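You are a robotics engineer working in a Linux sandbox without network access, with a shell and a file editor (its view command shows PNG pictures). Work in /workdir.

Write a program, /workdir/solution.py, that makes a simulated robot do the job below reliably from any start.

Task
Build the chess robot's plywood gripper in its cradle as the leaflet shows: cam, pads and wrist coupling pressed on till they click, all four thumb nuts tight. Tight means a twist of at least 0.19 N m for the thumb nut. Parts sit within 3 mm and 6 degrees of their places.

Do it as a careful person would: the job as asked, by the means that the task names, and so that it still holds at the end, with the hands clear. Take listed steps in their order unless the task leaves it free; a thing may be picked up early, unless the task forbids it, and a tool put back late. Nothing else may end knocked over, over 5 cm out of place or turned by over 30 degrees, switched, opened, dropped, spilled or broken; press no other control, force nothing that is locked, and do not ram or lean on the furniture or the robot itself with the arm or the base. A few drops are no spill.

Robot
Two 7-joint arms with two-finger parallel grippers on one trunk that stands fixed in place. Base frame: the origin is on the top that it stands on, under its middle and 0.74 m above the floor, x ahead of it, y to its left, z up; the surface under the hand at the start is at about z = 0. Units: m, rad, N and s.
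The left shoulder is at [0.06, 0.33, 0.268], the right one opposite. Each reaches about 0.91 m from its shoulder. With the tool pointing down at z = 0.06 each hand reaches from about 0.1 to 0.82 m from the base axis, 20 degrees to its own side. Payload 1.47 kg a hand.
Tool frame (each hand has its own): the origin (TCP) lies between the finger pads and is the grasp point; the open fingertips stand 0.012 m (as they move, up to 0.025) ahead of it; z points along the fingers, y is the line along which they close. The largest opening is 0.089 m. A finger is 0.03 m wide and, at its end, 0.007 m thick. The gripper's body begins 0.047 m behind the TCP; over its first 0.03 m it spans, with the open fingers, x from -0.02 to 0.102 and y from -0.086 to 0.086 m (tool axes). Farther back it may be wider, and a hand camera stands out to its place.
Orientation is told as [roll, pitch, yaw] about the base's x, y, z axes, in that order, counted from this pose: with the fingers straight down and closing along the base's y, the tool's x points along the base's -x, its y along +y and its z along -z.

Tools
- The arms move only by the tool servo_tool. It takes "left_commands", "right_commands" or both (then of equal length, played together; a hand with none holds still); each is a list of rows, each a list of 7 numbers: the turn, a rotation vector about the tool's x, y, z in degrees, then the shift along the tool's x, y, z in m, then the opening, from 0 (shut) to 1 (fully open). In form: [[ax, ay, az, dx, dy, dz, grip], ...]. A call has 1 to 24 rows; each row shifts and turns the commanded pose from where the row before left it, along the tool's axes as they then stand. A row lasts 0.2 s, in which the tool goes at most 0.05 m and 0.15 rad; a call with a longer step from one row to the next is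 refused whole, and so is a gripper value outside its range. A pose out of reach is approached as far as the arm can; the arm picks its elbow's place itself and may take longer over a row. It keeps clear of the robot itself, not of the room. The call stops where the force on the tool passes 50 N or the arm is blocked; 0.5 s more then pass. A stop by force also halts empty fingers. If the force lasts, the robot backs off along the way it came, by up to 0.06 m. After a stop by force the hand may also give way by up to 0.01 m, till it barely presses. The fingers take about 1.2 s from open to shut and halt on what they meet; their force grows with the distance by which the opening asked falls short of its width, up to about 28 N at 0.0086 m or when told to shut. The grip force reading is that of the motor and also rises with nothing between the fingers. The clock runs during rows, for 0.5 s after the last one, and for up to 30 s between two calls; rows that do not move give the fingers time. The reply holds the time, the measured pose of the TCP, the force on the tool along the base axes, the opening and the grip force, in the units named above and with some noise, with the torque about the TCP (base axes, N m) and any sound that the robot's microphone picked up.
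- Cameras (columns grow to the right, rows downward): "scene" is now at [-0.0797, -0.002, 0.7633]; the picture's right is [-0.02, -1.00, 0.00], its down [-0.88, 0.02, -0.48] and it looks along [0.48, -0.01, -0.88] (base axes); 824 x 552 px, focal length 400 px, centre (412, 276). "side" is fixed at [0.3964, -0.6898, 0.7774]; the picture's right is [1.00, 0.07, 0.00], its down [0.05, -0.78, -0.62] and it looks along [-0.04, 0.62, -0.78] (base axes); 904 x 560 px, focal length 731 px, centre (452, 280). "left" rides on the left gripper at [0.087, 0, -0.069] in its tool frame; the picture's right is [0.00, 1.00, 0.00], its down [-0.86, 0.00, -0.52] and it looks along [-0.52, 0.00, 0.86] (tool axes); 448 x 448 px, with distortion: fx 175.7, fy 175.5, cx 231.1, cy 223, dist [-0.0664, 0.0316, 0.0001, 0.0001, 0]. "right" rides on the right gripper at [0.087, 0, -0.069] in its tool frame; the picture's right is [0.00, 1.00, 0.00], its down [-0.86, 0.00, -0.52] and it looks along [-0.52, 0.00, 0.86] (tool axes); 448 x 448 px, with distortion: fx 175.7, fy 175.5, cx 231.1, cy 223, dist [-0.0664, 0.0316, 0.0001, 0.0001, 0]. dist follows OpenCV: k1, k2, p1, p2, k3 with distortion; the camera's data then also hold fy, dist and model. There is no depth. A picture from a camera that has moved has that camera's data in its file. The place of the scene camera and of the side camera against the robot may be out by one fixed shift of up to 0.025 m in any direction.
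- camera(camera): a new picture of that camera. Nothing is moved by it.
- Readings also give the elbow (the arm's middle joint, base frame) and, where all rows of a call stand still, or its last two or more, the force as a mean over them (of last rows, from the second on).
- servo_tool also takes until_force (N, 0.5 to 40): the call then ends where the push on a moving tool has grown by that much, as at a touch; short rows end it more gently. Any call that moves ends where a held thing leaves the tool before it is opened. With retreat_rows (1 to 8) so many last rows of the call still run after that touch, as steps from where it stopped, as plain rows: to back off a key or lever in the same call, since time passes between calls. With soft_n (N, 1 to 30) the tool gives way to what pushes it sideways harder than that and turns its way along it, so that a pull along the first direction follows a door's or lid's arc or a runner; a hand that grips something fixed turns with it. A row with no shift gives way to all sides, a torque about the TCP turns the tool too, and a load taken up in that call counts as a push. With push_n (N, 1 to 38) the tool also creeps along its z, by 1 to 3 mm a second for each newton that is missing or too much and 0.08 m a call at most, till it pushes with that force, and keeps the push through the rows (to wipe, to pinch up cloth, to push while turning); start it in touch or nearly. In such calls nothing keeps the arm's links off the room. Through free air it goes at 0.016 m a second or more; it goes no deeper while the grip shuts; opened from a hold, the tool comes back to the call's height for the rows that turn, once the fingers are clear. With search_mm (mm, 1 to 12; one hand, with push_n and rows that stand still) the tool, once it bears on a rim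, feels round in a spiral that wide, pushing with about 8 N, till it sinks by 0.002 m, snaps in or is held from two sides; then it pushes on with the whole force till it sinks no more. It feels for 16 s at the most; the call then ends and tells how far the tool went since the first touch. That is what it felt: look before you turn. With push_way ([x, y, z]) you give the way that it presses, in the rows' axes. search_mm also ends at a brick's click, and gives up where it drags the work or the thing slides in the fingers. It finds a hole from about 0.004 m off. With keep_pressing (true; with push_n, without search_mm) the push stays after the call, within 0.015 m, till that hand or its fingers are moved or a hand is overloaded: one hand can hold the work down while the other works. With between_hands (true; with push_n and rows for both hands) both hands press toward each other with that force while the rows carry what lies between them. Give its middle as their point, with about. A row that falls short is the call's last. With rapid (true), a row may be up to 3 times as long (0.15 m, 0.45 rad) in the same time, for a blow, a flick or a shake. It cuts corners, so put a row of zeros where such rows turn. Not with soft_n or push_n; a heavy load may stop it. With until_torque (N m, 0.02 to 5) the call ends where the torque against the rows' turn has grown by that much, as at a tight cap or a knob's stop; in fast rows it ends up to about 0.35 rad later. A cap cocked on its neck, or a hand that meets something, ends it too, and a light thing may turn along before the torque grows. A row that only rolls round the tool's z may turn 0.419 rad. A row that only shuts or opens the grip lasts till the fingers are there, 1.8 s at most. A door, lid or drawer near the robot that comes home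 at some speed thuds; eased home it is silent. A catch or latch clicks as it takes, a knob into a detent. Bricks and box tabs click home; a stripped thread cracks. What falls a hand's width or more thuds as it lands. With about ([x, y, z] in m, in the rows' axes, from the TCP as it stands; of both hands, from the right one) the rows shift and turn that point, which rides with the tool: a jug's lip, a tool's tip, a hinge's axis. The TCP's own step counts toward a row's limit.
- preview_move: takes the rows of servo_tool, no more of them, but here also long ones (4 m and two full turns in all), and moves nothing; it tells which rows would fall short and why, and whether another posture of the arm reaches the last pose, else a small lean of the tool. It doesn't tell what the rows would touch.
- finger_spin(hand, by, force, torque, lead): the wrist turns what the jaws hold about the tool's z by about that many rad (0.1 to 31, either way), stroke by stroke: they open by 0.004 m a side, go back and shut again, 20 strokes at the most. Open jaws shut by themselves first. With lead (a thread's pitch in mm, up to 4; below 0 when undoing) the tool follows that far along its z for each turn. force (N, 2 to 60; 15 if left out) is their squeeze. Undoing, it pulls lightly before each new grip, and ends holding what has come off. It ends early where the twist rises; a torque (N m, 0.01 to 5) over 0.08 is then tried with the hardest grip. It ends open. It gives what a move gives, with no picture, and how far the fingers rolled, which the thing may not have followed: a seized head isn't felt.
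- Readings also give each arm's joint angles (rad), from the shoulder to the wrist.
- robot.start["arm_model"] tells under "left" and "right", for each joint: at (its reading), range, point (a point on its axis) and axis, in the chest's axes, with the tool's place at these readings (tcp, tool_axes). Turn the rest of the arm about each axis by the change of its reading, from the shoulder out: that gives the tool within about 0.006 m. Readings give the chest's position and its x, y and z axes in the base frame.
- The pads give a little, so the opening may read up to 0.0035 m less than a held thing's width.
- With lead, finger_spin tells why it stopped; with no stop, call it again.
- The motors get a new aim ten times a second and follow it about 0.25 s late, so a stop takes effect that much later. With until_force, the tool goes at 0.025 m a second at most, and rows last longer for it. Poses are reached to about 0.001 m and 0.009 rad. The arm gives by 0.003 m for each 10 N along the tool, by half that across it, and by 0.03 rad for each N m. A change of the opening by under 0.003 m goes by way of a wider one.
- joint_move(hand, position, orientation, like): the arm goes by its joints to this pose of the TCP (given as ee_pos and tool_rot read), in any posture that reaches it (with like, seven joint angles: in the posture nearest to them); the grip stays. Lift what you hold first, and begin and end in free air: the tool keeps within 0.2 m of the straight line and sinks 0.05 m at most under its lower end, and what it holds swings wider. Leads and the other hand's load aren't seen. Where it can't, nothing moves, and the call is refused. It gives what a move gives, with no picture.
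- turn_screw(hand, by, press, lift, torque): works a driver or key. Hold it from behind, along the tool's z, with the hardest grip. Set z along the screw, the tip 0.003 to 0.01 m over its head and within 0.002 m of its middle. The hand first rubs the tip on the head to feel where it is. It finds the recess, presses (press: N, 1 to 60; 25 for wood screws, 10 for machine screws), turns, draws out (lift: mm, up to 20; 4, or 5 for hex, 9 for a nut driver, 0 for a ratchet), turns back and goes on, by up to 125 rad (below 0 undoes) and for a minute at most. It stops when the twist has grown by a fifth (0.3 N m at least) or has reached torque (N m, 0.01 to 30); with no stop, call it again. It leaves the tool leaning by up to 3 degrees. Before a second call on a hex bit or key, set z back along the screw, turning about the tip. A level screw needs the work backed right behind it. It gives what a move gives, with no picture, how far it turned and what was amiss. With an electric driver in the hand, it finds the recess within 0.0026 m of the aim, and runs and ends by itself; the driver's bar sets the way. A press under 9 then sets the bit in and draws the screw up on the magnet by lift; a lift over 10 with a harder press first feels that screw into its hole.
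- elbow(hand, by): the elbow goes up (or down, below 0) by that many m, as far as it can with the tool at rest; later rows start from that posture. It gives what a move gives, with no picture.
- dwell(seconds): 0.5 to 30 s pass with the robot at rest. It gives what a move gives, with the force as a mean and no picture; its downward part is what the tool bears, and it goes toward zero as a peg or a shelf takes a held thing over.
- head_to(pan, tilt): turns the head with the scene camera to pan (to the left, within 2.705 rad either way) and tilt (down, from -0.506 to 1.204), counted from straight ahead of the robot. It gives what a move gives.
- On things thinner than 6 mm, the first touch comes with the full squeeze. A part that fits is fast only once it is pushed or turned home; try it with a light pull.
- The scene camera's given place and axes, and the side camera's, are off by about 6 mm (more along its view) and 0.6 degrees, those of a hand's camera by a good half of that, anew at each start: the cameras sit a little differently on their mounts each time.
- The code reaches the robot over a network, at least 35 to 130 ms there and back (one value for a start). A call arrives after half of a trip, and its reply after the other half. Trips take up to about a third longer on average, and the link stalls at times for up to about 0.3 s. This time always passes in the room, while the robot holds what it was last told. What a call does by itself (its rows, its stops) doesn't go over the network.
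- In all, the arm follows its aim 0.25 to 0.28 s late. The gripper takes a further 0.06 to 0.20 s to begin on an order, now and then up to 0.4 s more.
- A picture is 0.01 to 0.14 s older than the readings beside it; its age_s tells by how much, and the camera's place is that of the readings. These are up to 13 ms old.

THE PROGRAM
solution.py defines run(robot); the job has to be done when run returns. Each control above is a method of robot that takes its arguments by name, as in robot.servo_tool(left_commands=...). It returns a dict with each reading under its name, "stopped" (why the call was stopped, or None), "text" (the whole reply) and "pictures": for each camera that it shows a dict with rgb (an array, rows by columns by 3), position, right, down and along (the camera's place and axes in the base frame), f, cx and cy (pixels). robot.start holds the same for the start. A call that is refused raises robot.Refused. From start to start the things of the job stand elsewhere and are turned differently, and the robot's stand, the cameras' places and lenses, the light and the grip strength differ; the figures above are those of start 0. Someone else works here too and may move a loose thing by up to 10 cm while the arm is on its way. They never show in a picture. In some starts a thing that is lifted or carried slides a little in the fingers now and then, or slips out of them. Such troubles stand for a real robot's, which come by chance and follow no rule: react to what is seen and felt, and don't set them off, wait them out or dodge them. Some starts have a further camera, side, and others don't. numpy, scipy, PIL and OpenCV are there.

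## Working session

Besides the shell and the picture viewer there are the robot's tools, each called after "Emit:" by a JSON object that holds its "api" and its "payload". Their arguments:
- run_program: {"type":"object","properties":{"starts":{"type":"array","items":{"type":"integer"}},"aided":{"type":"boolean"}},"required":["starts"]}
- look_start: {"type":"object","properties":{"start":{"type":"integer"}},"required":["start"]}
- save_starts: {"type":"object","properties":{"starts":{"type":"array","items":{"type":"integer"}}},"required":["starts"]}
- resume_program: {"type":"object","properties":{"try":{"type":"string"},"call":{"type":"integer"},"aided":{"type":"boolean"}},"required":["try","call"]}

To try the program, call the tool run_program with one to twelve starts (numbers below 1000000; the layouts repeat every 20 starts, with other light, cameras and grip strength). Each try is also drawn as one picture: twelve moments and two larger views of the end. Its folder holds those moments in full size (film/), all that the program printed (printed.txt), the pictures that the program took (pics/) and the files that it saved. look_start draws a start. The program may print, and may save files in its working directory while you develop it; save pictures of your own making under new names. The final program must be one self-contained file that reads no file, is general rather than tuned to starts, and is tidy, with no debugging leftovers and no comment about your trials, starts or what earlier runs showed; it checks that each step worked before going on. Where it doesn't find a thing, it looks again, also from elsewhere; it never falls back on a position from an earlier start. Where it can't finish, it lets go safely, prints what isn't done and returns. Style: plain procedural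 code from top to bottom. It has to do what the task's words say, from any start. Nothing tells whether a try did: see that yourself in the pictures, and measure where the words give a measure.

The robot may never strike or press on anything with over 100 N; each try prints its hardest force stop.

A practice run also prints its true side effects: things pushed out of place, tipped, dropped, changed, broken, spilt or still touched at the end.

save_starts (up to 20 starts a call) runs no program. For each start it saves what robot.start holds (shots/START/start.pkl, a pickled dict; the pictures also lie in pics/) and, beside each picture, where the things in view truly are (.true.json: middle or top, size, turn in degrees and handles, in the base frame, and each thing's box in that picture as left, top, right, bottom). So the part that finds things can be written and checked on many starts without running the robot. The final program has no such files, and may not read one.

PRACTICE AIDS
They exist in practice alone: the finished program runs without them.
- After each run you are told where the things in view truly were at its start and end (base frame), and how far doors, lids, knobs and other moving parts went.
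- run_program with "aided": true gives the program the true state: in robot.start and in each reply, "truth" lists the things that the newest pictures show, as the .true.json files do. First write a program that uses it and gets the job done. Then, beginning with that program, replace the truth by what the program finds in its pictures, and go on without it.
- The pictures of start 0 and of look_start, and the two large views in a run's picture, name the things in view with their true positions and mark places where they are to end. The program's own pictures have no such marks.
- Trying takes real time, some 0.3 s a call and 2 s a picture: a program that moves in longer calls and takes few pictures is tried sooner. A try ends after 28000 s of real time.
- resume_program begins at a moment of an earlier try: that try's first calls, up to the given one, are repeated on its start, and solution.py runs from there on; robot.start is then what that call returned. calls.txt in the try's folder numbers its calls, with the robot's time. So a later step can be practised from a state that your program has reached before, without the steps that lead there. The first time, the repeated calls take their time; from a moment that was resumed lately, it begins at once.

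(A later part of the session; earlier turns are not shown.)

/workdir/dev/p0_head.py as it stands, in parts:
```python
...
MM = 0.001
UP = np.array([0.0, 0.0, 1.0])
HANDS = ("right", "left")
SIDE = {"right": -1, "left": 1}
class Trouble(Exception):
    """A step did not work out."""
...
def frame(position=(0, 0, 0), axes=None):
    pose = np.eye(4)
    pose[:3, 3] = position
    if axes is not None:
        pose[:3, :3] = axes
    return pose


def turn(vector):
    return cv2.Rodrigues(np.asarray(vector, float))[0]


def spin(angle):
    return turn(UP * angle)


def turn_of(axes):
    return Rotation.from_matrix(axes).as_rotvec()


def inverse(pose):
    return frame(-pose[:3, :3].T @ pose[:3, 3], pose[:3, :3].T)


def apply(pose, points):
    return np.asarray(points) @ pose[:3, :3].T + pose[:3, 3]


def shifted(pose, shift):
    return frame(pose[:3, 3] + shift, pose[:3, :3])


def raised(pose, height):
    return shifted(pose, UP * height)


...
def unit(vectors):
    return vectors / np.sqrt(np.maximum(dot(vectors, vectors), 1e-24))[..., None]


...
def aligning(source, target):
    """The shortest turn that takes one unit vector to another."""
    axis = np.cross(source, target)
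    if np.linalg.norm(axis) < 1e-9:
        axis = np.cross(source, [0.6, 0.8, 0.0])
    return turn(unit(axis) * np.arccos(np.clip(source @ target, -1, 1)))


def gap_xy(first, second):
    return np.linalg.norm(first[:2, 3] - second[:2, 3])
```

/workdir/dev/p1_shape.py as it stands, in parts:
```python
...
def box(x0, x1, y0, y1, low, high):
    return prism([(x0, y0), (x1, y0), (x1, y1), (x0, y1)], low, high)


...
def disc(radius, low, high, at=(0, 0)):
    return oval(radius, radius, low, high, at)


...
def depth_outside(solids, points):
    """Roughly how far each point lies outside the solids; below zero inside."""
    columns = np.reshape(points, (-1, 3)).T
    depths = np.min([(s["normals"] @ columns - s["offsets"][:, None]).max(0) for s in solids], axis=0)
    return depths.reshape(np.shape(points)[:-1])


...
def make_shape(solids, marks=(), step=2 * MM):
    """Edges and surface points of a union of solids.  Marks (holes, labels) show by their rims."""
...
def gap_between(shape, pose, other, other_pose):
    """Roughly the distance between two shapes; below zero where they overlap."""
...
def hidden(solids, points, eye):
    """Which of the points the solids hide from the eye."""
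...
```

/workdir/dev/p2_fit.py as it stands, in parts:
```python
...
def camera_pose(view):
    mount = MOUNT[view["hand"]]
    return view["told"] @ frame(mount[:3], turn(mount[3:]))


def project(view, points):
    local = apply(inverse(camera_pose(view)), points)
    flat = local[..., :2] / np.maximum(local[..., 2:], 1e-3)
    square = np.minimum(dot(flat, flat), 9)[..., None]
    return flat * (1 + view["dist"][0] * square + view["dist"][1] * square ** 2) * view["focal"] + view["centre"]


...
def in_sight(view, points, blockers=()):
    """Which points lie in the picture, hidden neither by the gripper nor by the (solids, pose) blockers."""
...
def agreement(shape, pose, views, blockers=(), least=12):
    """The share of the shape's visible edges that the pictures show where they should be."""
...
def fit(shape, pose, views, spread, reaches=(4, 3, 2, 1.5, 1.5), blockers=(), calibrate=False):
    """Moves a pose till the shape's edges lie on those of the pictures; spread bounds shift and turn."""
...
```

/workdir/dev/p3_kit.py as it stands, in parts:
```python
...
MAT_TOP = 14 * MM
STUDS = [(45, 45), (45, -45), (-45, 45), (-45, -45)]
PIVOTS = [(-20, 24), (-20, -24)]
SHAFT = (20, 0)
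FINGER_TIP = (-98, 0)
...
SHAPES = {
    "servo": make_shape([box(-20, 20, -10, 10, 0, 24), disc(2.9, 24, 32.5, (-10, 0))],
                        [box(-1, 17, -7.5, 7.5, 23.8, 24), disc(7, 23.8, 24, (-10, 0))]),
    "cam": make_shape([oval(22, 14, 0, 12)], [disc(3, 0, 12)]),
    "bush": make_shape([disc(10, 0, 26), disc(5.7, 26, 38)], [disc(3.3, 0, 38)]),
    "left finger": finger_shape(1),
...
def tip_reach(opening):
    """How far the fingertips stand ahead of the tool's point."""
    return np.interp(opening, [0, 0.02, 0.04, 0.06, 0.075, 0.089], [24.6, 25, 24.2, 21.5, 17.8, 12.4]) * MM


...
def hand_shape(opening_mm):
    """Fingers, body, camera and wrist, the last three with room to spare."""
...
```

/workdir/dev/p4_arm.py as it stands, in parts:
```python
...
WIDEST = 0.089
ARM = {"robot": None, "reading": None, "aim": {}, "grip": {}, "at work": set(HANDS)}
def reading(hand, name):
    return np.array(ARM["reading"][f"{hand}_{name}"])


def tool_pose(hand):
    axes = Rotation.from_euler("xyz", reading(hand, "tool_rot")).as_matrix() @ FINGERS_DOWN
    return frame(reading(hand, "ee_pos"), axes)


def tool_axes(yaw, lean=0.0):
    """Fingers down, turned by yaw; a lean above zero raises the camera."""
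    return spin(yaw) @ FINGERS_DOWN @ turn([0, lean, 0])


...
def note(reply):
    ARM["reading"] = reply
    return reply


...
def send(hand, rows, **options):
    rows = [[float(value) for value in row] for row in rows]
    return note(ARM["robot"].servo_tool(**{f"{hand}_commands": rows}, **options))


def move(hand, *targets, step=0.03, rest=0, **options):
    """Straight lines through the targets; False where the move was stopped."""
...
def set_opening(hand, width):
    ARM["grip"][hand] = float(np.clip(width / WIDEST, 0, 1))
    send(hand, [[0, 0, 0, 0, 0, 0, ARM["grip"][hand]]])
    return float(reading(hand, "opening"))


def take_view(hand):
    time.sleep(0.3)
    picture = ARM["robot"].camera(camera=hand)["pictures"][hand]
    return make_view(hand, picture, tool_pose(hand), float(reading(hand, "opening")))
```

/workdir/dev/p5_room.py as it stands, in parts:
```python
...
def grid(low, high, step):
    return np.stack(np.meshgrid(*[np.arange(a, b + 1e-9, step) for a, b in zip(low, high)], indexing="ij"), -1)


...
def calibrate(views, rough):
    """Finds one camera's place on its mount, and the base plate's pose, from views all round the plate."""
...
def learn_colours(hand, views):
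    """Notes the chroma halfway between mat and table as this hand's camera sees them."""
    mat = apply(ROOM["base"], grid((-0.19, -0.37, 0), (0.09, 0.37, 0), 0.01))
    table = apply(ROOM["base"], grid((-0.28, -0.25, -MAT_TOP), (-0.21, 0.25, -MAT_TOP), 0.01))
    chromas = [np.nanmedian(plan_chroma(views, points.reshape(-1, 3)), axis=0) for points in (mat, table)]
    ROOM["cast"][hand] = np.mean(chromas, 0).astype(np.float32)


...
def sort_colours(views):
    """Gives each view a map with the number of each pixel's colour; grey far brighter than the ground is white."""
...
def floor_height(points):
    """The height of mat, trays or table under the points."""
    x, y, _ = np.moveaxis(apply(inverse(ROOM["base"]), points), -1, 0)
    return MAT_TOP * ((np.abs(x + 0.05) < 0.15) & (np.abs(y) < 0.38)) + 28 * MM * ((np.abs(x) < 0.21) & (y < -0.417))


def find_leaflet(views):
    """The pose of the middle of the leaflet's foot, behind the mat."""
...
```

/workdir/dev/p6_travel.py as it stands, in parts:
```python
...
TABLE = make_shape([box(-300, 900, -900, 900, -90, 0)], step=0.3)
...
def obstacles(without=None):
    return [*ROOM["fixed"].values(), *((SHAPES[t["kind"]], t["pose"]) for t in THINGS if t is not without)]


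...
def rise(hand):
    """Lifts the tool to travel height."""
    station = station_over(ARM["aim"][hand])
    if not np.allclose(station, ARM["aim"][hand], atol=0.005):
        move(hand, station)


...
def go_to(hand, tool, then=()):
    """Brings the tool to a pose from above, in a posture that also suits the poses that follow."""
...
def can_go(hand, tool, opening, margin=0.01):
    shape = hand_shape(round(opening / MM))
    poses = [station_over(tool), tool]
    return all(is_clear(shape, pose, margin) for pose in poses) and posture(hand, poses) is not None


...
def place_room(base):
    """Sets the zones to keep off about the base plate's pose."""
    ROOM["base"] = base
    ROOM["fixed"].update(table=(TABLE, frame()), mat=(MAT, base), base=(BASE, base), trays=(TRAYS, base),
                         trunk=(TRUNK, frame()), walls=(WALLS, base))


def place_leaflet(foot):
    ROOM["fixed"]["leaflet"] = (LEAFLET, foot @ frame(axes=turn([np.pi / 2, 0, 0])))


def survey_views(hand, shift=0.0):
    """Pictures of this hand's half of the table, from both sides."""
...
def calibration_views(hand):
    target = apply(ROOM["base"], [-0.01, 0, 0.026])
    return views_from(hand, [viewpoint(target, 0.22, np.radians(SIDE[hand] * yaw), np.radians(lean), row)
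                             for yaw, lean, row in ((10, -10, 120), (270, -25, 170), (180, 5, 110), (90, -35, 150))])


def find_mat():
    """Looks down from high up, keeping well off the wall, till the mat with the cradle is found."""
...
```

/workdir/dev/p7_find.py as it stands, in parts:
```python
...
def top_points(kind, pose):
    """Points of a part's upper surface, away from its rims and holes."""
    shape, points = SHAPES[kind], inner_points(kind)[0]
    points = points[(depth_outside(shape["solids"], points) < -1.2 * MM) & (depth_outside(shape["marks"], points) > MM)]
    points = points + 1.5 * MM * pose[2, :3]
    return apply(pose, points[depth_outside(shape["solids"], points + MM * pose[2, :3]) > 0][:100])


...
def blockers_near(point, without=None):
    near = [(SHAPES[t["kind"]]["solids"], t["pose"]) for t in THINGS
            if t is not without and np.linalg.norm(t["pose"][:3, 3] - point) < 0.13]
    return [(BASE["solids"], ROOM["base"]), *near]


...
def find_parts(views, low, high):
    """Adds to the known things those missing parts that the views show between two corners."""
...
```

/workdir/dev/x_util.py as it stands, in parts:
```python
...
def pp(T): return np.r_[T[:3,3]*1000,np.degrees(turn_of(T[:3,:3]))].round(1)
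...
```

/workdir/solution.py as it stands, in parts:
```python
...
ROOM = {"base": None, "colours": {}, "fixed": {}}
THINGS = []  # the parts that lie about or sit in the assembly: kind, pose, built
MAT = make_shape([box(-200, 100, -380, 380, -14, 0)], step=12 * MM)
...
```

```bash
cd /workdir/dev; cat > p8_grip.py <<'E'
# ---------------------------------------------------------------- gripping, and standing parts upright

ALONG, ACROSS = np.eye(3)[:2]
ANY_WAY = range(0, 360, 15)
FITTING = {  # the grip with which an upright part is fitted: x and height of the fingertips, width (mm), yaws (degrees)
    "servo": (-8, 11, 20, (0, 180)), "cam": (0, 2, 28, (0, 180)), "bush": (0, 16, 20, ANY_WAY),
    "left finger": (0, 2, 34, (0, 180, 18, 162, -18, -162)), "right finger": (0, 2, 34, (0, 180, 18, 162, -18, -162)),
    "collar": (0, 2, 20, ANY_WAY), "pad": (0, 3, 18, ANY_WAY), "spacer": (0, 37, 14, ANY_WAY),
    "cover": (0, 9, 14, ANY_WAY), "nut": (0, 3, 26, ANY_WAY), "coupling": (0, 3, 36, ANY_WAY),
}
FINGER_HOLDS = [((0, 0, 6), ACROSS, 34), ((-33, 0, 6), ACROSS, 14), ((-33, 0, 6), UP, 12)]
HOLDS = {  # where else the pads can close: point (mm), axis (None for any that crosses the bore), width (mm)
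    "servo": [((0, 0, 13), ACROSS, 20), ((0, 0, 13), ALONG, 40)], "cam": [((0, 0, 6), ACROSS, 28), ((0, 0, 6), ALONG, 44)],
    "bush": [((0, 0, 10), None, 20), ((0, 0, 19), None, 20)], "left finger": FINGER_HOLDS, "right finger": FINGER_HOLDS,
    "collar": [((0, 0, 4.5), None, 20)], "pad": [((0, 0, 7), None, 18)], "cover": [((0, 0, 17), None, 14)],
    "spacer": [((0, 0, z), None, 14) for z in (11, 24, 38)], "nut": [((0, 0, 8.5), None, 26)],
    "coupling": [((0, 0, 9), None, 36)],
}
SETTLES = {"spacer": (0, 0), "bush": (10, 2), "pad": (15, 3), "servo": (20, 3)}  # tilt (degrees) and drop (mm) they bear
SPARES = ((16 * MM, 3.5 * MM), (10 * MM, 2.5 * MM), (7 * MM, 1.2 * MM))  # spare opening, and room round the hand
PEGS = make_shape([box(-88, -82, -297, -117, 0, 14)] + [disc(3, 0, 6, at) for at in itertools.product((-27, 63), (-130, -220))])
APPROACH = 0.06


def clearance(tool, opening, without):
    """The hand's least gap to anything but one thing; the fingertips may come 2 mm nearer from above."""
    shape, pose = hand_shape(round(opening / MM)), raised(tool, 2 * MM)
    return min(gap_between(shape, pose, *obstacle) for obstacle in obstacles(without))


def hidden_share(thing, pose, tool):
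    """How much of a part at this pose other things hide from the hand's camera."""
    points, eye = apply(pose, SHAPES[thing["kind"]]["point"][::5]), apply(tool, CAMERA)
    return np.mean(np.any([hidden(solids, apply(inverse(other), points), apply(inverse(other), eye))
                           for solids, other in blockers_near(pose[:3, 3], thing)], axis=0))


def over(tool):
    """The pose from which the open fingers slide down on both sides of a part."""
    return shifted(tool, APPROACH * unit(UP - tool[:3, 1] * tool[2, 1]))


def reaches(hand, tool, opening):
    return can_go(hand, over(tool), opening, 2 * MM, [tool])


def turned_seats(kind, seat):
    count = {"servo": 1, "left finger": 1, "right finger": 1, "cam": 2, "cover": 4}.get(kind, 24)
    return [seat @ frame(axes=spin(2 * np.pi * number / count)) for number in range(count)]


def best_seat(hand, thing, grip, seat):
    """Of the turns of the seat that look alike, the one that leaves the hand most room, or None."""
    opening = (FITTING[thing["kind"]][2] + 6) * MM
    options = [(clearance(place @ grip, opening, thing), place) for place in turned_seats(thing["kind"], seat)]
    options.sort(key=lambda option: 0.004 * hidden_share(thing, option[1], option[1] @ grip) - min(option[0], 4 * MM)
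                 + 1e-4 * (option[1] @ grip)[0, 0])
    return next((place for room, place in options if room > MM and reaches(hand, place @ grip, opening)), None)


def plan_fitting(thing, seat):
    """Hand, grip, spare opening and turned seat with which an upright part goes straight to its place, or None."""
    x, tip, width, yaws = FITTING[thing["kind"]]
    grips = [frame([x * MM, 0, tip * MM + tip_reach(width * MM)], tool_axes(np.radians(yaw))) for yaw in yaws]
    grips.sort(key=lambda grip: hidden_share(thing, thing["pose"], thing["pose"] @ grip) + 0.03 * (thing["pose"] @ grip)[0, 0])
    for spare, margin in SPARES:
        roomy = [grip for grip in grips if clearance(thing["pose"] @ grip, width * MM + spare, thing) > margin]
        for hand, grip in itertools.product(hands_in_turn(), roomy):
            if reaches(hand, thing["pose"] @ grip, width * MM + spare):
                place = best_seat(hand, thing, grip, seat)
                if place is not None:
                    return hand, grip, spare, place
    return None


def toward(source, target, angle):
    """A unit vector turned toward another, by the angle at most."""
    vector = turn_of(aligning(source, target))
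    return turn(unit(vector) * min(angle, np.linalg.norm(vector))) @ source


def closing_ways(pose, axis):
    """Pairs of an axis across the part and a direction near it along which the fingers may close."""
    if axis is None:
        level = unit(np.cross(pose[:3, 2], UP + 1e-3 * pose[:3, 0]))
        ways = [(way, way) for way in (turn(pose[:3, 2] * np.radians(angle)) @ level for angle in range(0, 360, 30))]
    else:
        ways = [(way, toward(way, unit(way * [1, 1, 0]), angle))
                for way in (pose[:3, :3] @ axis, -pose[:3, :3] @ axis) for angle in (0, 0.35)]
    return [(way, closing) for way, closing in ways if abs(closing[2]) < 0.6]


def releases(kind, in_tool, opening):
    """Ways to let a held part go so that it stands, or at least gets halfway: cost, the tool's upward direction, drop."""
    bore, options = in_tool[:3, 2], []
    tilt, drop = SETTLES.get(kind, (30, 5))
    halfway = unit(np.cross(bore, ACROSS))
    goals = [(bore, 0), (-bore, 0)] if kind in REVERSIBLE else [(bore, 0), (halfway, 30), (-halfway, 30)]
    for (goal, detour), left in itertools.product(goals, np.radians(np.linspace(0, tilt, 3))):
        up = toward(goal, -UP, 0 if detour else left)
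        fall = np.min(apply(in_tool, SHAPES[kind]["corners"]) @ up) - np.min(hand_shape(round(opening / MM))["corners"] @ up)
        fall = max(0, fall / MM + 1.5)
        if up[2] < -0.25 and fall <= drop:
            options.append((detour + fall / 2 + left / 0.25 + (up[0] / 0.8) ** 4 + (up[1] / 0.4) ** 2, up, fall * MM))
    return options


def odd_grips(thing):
    """All grips with a way to let go, the soundest first: cost, tool pose, width, the part in the tool, upward, drop."""
    grips, pose = [], thing["pose"]
    for point, axis, width in HOLDS[thing["kind"]]:
        point, width = apply(pose, np.multiply(point, MM)), width * MM
        corners = hand_shape(round(width / MM) + 10)["corners"]
        for (way, closing), lean, x in itertools.product(closing_ways(pose, axis), (-32, -24, -16, 0, 16, 32), (0, 5, -5, 9, -9, 11.5, -11.5)):
            down = unit(closing * closing[2] - UP)
            axes = np.stack([np.cross(closing, down), closing, down], 1) @ turn([0, np.radians(lean), 0])
            squared = frame(point, aligning(way, closing)) @ frame(-point) @ pose
            for depth in (12, 9, 7, 5, 4, 3):
                tool = frame(point - axes @ [x * MM, 0, tip_reach(width) - depth * MM], axes)
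                if np.min(apply(tool, corners)[:, 2] - floor_height(apply(tool, corners))) > 0.8 * MM:
                    cost = (lean / 25) ** 2 + (x / 9) ** 2 + 12 / depth + 3 * abs(closing[2]) + 20 * (1 - way @ closing)
                    in_tool = inverse(tool) @ squared
                    options = releases(thing["kind"], in_tool, width + 12 * MM)
                    if options:
                        extra, up, drop = min(options, key=lambda option: option[0])
                        grips.append((cost + extra, tool, width, in_tool, up, drop))
                    break
    return sorted(grips, key=lambda grip: grip[0])


def free_place(hand, thing, in_tool, up, drop):
    """A tool pose that puts a held part on a bare patch of the mat, or None."""
    shape, base = SHAPES[thing["kind"]], ROOM["base"]
    spots = apply(base, grid((-0.16, -0.33, 0), (0.05, 0.33, 0), 0.03).reshape(-1, 3))
    room = np.min([depth_outside(other["solids"], apply(inverse(pose), spots + UP * 5 * MM))
                   for other, pose in [(PEGS, base), *obstacles(thing)] if other not in (TABLE, MAT)], axis=0)
    handy = apply(base, [-0.05, SIDE[hand] * 0.2, 0])
    spots = spots[np.argsort(0.15 * np.linalg.norm(spots - handy, axis=1) - np.minimum(room, shape["radius"] + 0.045))]
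    for spot, yaw in itertools.product(spots[:10], range(0, 360, 45)):
        axes = spin(np.radians(yaw)) @ aligning(up, UP)
        corners = apply(frame(axes=axes) @ in_tool, shape["corners"])
        shift = spot + UP * drop - [*(corners.min(0) + corners.max(0))[:2] / 2, corners[:, 2].min()]
        tool, opening = frame(shift, axes), float(reading(hand, "opening")) if ARM["held"] else 0.05
        gaps = [gap_between(shape, tool @ in_tool, *other) for other in obstacles(thing) if other[0] not in (TABLE, MAT)]
        if (min(gaps) > 0.012 and np.all(floor_height(corners + shift) == MAT_TOP)
                and clearance(raised(tool, 4 * MM), opening, thing) > 5 * MM and reaches(hand, tool, opening)):
            return tool
    return None


def plan_resettling(thing):
    """Hand, grip and spare opening to take a part as it lies, with the way and the place to set it down, or None."""
    grips = odd_grips(thing)[:400]
    for spare, margin in SPARES:
        for _, tool, width, in_tool, up, drop in grips:
            opened = hand_shape(round((width + spare) / MM))
            if (clearance(tool, width + spare, thing) > min(margin, 2.5 * MM)
                    and gap_between(opened, tool, SHAPES[thing["kind"]], thing["pose"]) > 1.5 * MM):
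                for hand in hands_in_turn():
                    if reaches(hand, tool, width + spare):
                        place = free_place(hand, thing, in_tool, up, drop)
                        if place is not None:
                            return hand, inverse(thing["pose"]) @ tool, width, spare, in_tool, place, drop
    return None


def shows_colour(view, thing, pose):
    """Whether one picture shows the part's colour where its top should be."""
    sort_colours([view])
    points = top_points(thing["kind"], pose)
    pixels = np.rint(project(view, points[in_sight(view, points, blockers_near(pose[:3, 3], thing))])).astype(int)
    numbers = [COLOURS.index(colour) for colour in TINTS[thing["kind"]]]
    return len(pixels) < 4 or np.isin(view["colours"][pixels[:, 1], pixels[:, 0]], numbers).mean() > 0.3


def refit(thing, view, spread, reaches=(3, 2, 1.5, 1.5)):
    shape, blockers = SHAPES[thing["kind"]], blockers_near(thing["pose"][:3, 3], thing)
    pose = fit(shape, thing["pose"], [view], spread, reaches, blockers)
    LOG("refit", thing["kind"], pp(inverse(thing["pose"]) @ pose), round(agreement(shape, thing["pose"], [view], blockers), 2), round(agreement(shape, pose, [view], blockers), 2), view.get("n"))
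    return pose


def pick(hand, thing, grip, width, spare):
    """Closes the fingers on a part, after a look that it still lies there."""
    set_opening(hand, width + spare)
    go_to(hand, over(thing["pose"] @ grip), [thing["pose"] @ grip])
    view = take_view(hand)
    pose = refit(thing, view, FLAT, (4, 3, 2, 1.5)) if is_upright(thing) else thing["pose"]
    if gap_xy(pose, thing["pose"]) > 3 * MM or not shows_colour(view, thing, pose):
        raise Trouble(f"the {thing['kind']} is not where it was seen")
    thing["pose"] = pose
    if not move(hand, pose @ grip, until_force=4) and gap(tool_pose(hand), pose @ grip) > 2 * MM:
        raise Trouble(f"the fingers met something beside the {thing['kind']}")
    opening = set_opening(hand, 0)
    LOG("closed", opening, width, pp(inverse(pose @ grip) @ tool_pose(hand)))
    if not -6 * MM < opening - width < 6 * MM:
        set_opening(hand, width + spare)
        raise Trouble(f"the fingers missed the {thing['kind']}")
    ARM["held"] = {"hand": hand, "thing": thing, "width": opening, "in tool": inverse(grip)}


def check_hold():
    held = ARM["held"]
    if reading(held["hand"], "opening") < held["width"] - 5 * MM:
        raise Trouble(f"the {held['thing']['kind']} has slipped out")


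def lift():
    hand = ARM["held"]["hand"]
    if not move(hand, raised(ARM["aim"][hand], APPROACH)):
        raise Trouble(f"the {ARM['held']['thing']['kind']} does not come up")
    check_hold()


def let_go(spare):
    """Opens the fingers and draws the hand up."""
    held, ARM["held"] = ARM["held"], None
    held["thing"]["pose"] = tool_pose(held["hand"]) @ held["in tool"]
    set_opening(held["hand"], held["width"] + spare)
    move(held["hand"], over(ARM["aim"][held["hand"]]), rest=1)


def set_down(place, drop):
    """Lowers the held part on to the mat till it touches, and lets go."""
    hand, thing = ARM["held"]["hand"], ARM["held"]["thing"]
    go_to(hand, raised(place, 0.035), [place])
    check_hold()
    move(hand, raised(place, 0 if drop else -6 * MM), until_force=3)
    LOG("set down", pp(inverse(place) @ tool_pose(hand)), extra())
    thing["sure"] = 0
    let_go(12 * MM)


def resettle(thing):
    """Takes a part that leans, lies or is hard to get at and stands it on a bare patch; False where no grip serves."""
    plan = plan_resettling(thing)
    if plan is None:
        return False
    hand, grip, width, spare, in_tool, place, drop = plan
    LOG("resettle", thing["kind"], hand, "part", pp(thing["pose"]), "tool", pp(thing["pose"] @ grip), "in tool", pp(in_tool), "place", pp(place), "drop", drop, spare)
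    pick(hand, thing, grip, width, spare)
    ARM["held"]["in tool"] = in_tool
    lift()
    set_down(place, drop)
    return True


E
cat > p9_build.py <<'E'
# ---------------------------------------------------------------- the assembly

STEPS = [  # the leaflet's order: kind, seat on the base plate (mm), height over the seat at which it meets its pin (mm)
    ("servo", (30, 0, 8), 6), ("cam", (*SHAFT, 34), 8), *(("bush", (*at, 8), 47) for at in PIVOTS),
    ("left finger", (*PIVOTS[0], 34), 21), ("right finger", (*PIVOTS[1], 34), 21),
    *(("collar", (*at, 46.5), 8.5) for at in PIVOTS), *(("pad", (x + FINGER_TIP[0], y, 46), 11) for x, y in PIVOTS),
    *(("spacer", (*at, 8), 70) for at in STUDS), ("cover", (0, 0, 57), 21),
    *(("nut", (*at, 63), 15) for at in STUDS), ("coupling", (0, 0, 63), 17),
]
CLICKING = ("cam", "pad", "coupling")
THREAD = 7 * MM  # a nut's way from the thread's start to its seat
PITCH = 1 * MM


def get_bearings():
    """Finds the cradle, calibrates both hand cameras on it and finds all parts."""
    place_room(find_mat())
    place_leaflet(ROOM["base"] @ frame([0.11, 0, -MAT_TOP]))
    views = []
    for hand in HANDS:
        close, wide = calibration_views(hand), survey_views(hand)
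        place_room(calibrate(close + wide[:6:5], ROOM["base"]))
        learn_colours(hand, wide)
        views += close + wide
    sort_colours(views)
    place_leaflet(find_leaflet(views))
    find_parts(views)


def loose_part(kind):
    """The handiest loose part of a kind; the table is searched anew while none is known."""
    for shift in (0.02, -0.02, None):
        loose = [thing for thing in THINGS if thing["kind"] == kind and not thing["built"]]
        if loose:
            return max(loose, key=lambda thing: thing["sure"] + is_upright(thing) - 0.5 * thing.get("failures", 0))
        if shift:
            find_parts([view for hand in hands_in_turn() for view in survey_views(hand, shift)])
    raise Trouble(f"no {kind} is to be found")


def push(hand, force, **options):
    """Presses along the tool; True where a click was heard."""
    reply = send(hand, [[0, 0, 0, 0, 0, 0, ARM["grip"][hand]]] * 3, push_n=force, **options)
    ARM["aim"][hand] = tool_pose(hand)
    LOG("push", force, options, extra())
    return reply


def held_pose():
    return tool_pose(ARM["held"]["hand"]) @ ARM["held"]["in tool"]


def measure_hold(view):
    """Notes where the camera sees the held part, which is finer than the tool's reading."""
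    held = ARM["held"]
    held["in tool"] = inverse(view["tool"]) @ camera_pose(view) @ held["in camera"]
    held["thing"]["pose"] = camera_pose(view) @ held["in camera"]


def finger_under(seat, view):
    """The seat of a pad on its finger as that has swung."""
    finger = min((thing for thing in THINGS if "finger" in thing["kind"]),
                 key=lambda thing: gap(thing["pose"] @ frame([FINGER_TIP[0] * MM, 0, 0]), seat))
    finger["pose"] = refit(finger, view, [0.2 * MM, 0.2 * MM, 0.1 * MM, 1e-5, 1e-5, 0.05], (6, 4, 3, 2, 1.5, 1.5))
    return frame(apply(finger["pose"], np.array([*FINGER_TIP, 12]) * MM), seat[:3, :3])


def set_on(seat, rim):
    """Sets the held part on its pin and pushes it home, or a nut down to its thread."""
    held = ARM["held"]
    hand, thing, kind = held["hand"], held["thing"], held["thing"]["kind"]
    goal = raised(seat, THREAD) if kind == "nut" else seat
    go_to(hand, raised(seat, rim + 6 * MM) @ inverse(held["in tool"]), [seat @ inverse(held["in tool"])])
    for _ in range(4):
        check_hold()
        view = take_view(hand)
        measure_hold(view)
        refit(thing, view, [2 * MM, 2 * MM, 2 * MM, 0.05, 0.05, 0.05], (4, 3, 2, 1.5, 1.5))
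        if kind == "pad":
            goal = finger_under(seat, view)
        to_tool, ARM["clicked"] = inverse(held["in tool"]), False
        move(hand, frame([*goal[:2, 3], seat[2, 3] + rim + 2 * MM], goal[:3, :3]) @ to_tool, raised(goal, -3 * MM) @ to_tool, until_force=4)
        LOG("touched", pp(inverse(goal) @ held_pose()), extra())
        if held_pose()[2, 3] - goal[2, 3] > 2.5 * MM:
            push(hand, 9, search_mm=3)
            LOG("searched", pp(inverse(goal) @ held_pose()))
        for force in (10, 15, 20) if kind in CLICKING else ():
            if not ARM["clicked"] and held_pose()[2, 3] - goal[2, 3] < rim - 3 * MM:
                push(hand, force)
                LOG("pressed", pp(inverse(goal) @ held_pose()))
        if ARM["clicked"] if kind in CLICKING else held_pose()[2, 3] - goal[2, 3] < 2.5 * MM:
            return
        move(hand, raised(ARM["aim"][hand], seat[2, 3] + rim + 6 * MM - held_pose()[2, 3]), step=0.01, rest=1)
    raise Trouble(f"the {kind} does not go on")


def tighten(seat):
    """Runs the held nut down its thread, stroke by stroke, and on till the fingers slip on it."""
    LOG("tighten skipped")


def fit_part(thing, seat, rim):
    """Carries an upright part to its seat and fits it; False where the hand cannot do that from where it lies."""
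    plan = plan_fitting(thing, seat)
    if plan is None:
        return False
    hand, grip, spare, seat = plan
    kind = thing["kind"]
    LOG("fit", kind, hand, "part", pp(thing["pose"]), "tool", pp(thing["pose"] @ grip), "seat tool", pp(seat @ grip), spare)
    pick(hand, thing, grip, FITTING[kind][2] * MM, spare)
    view = take_view(hand)
    ARM["held"]["in camera"] = inverse(camera_pose(view)) @ refit(thing, view, FLAT)
    measure_hold(view)
    LOG("in tool", pp(grip @ ARM["held"]["in tool"]))
    lift()
    set_on(seat, rim)
    if kind == "pad":
        move(hand, shifted(ARM["aim"][hand], (seat[:3, 3] - held_pose()[:3, 3]) * [1, 1, 0] + 0.5 * MM * UP), step=0.002, rest=1)
    if kind == "nut":
        tighten(seat)
    let_go(7 * MM)
    thing.update(pose=seat, built=True, sure=1.0)
    refit(thing, take_view(hand), [0.5 * MM, 0.5 * MM, 3 * MM, 0.02, 0.02, 0.05], (4, 3, 2, 1.5, 1.5))
    return True


def free_hands():
    """Sets down what a hand still holds, and lifts the hands off the work."""
    held = ARM["held"]
    if held and reading(held["hand"], "opening") > held["width"] - 5 * MM:
        lift()
        up = tool_pose(held["hand"])[2, :3]
        place = free_place(held["hand"], held["thing"], held["in tool"], up, 0)
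        if place is None:
            raise Trouble(f"there is no room to set the {held['thing']['kind']} down")
        set_down(place, 0)
    ARM["held"] = None
    for hand in ARM["at work"]:
        move(hand, raised(ARM["aim"][hand], max(0, 0.12 - ARM["aim"][hand][2, 3])))


def build(kind, seat, rim):
    """One step of the leaflet, tried anew after each mishap."""
    for _ in range(12):
        thing = loose_part(kind)
        try:
            if not thing["close"] and (thing["sure"] < 0.5 or not is_upright(thing)):
                look_round(thing)
            elif is_upright(thing) and fit_part(thing, seat, rim):
                return
            elif resettle(thing):
                look_round(thing)
            else:
                raise Trouble(f"no grip on the {kind} has room")
        except Trouble as trouble:
            print(f"Trying again, as {trouble}.")
            free_hands()
            thing["sure"] = 0
            look_round(thing)
    raise Trouble(f"the {kind} could not be fitted")


def run(robot):
    ARM["robot"] = robot
    note(robot.start)
    for hand in HANDS:
        ARM["aim"][hand], ARM["grip"][hand] = tool_pose(hand), min(1.0, float(reading(hand, "opening")) / (WIDEST - MM))
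    steps = list(STEPS)
    try:
        get_bearings()
        while steps:
            kind, seat, rim = steps[0]
            build(kind, ROOM["base"] @ frame(np.multiply(seat, MM)), rim * MM)
            del steps[0]
    except (Trouble, robot.Refused) as trouble:
        print(f"Stopped, as {trouble}.  Not done: {', '.join(step[0] for step in steps)}.")
    free_hands()
    for hand in ARM["at work"]:
        rise(hand)
E
cat /tmp/all.txt | cut -c1-400
```

```text
20 54s seeds 27 {} [] | spac[ 426 -473]t78s0.58 | dropped nut0.37 spac0.50 | MISSED spacer [0.196, -0.26, 0.006] tilt 90
21 29s seeds 21 {} [] | spac[ 427 -479]t90s0.62 | dropped | MISSED spacer [0.169, -0.234, 0.025] tilt 0
22 61s seeds 31 {} [] | nut[ 560 -365]t180s0.72 nut[ 416 -415]t37s0.66 | dropped spac0.33 spac0.48 spac0.56 | off spacer [0.343, -0.427, 0.024] e 1.4 tilt 39/56 dy 0 sure 0.60
23 44s seeds 23 {} [] | | dropped spac0.56 | 
24 41s seeds 24 {} [] | coup[ 533 -313]t34s0.60 | dropped spac0.59 | 
25 37s seeds 28 {} [] | spac[ 624 -470]t90s0.66 nut[ 195 -268]t180s0.64 spac[ 428 -473]t80s0.61 | dropped spac0.45 spac0.51 spac0.56 | MISSED spacer [0.516, 0.038, 0.039] tilt 0; MISSED spacer [0.196, -0.305, 0.006] tilt 90
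6 25s seeds 22 {} [] | | dropped spac0.57 | 
27 20s seeds 20 {} [] | spac[ 427 -479]t90s0.60 | dropped | MISSED spacer [0.187, -0.126, 0.025] tilt 0
28 42s seeds 29 {} [] | | dropped spac0.45 spac0.50 | 
29 21s seeds 20 {} [] | coup[ 211 -181]t35s0.67 spac[ 427 -474]t79s0.62 | dropped | MISSED spacer [0.504, -0.106, 0.039] tilt 0; off spacer [0.27, -0.403, 0.02] e 3.4 tilt 90/90 dy 0 sure 0.66
30 38s seeds 22 {} [] | nut[ 211 -123]t37s0.71 | dropped spac0.56 | off bush [0.191, 0.145, 0.009] e 2.6 tilt 90/90 dy 0 sure 0.64
31 47s seeds 29 {} ['servt0:0.53'] | spac[ 427 -479]t90s0.60 | dropped spac0.35 spac0.49 spac0.58 | MISSED spacer [0.208, -0.212, 0.025] tilt 0
32 38s seeds 22 {} [] | | dropped spac0.58 | 
33 30s seeds 20 {} [] | spac[ 427 -481]t90s0.61 | dropped | MISSED spacer [0.206, -0.333, 0.025] tilt 0
34 46s seeds 24 {} [] | spac[ 374 -431]t71s0.61 | dropped | MISSED spacer [0.185, -0.034, 0.039] tilt 0
35 32s seeds 28 {} [] | spac[ 423 -380]t71s0.59 | dropped spac0.50 spac0.59 | MISSED spacer [0.366, 0.185, 0.039] tilt 0
37 33s seeds 20 {} [] | coup[ 208 -128]t30s0.65 spac[ 425 -473]t76s0.62 | dropped | MISSED spacer [0.188, -0.064, 0.025] tilt 0
18 30s seeds 25 {} ['coupt35:0.51'] | nut[ 185 -162]t180s0.63 coup[ 531 -249]t35s0.51 | dropped spac0.49 | 
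39 24s seeds 22 {} [] | coup[ 542 -320]t90s0.61 | dropped spac0.55 | 
```

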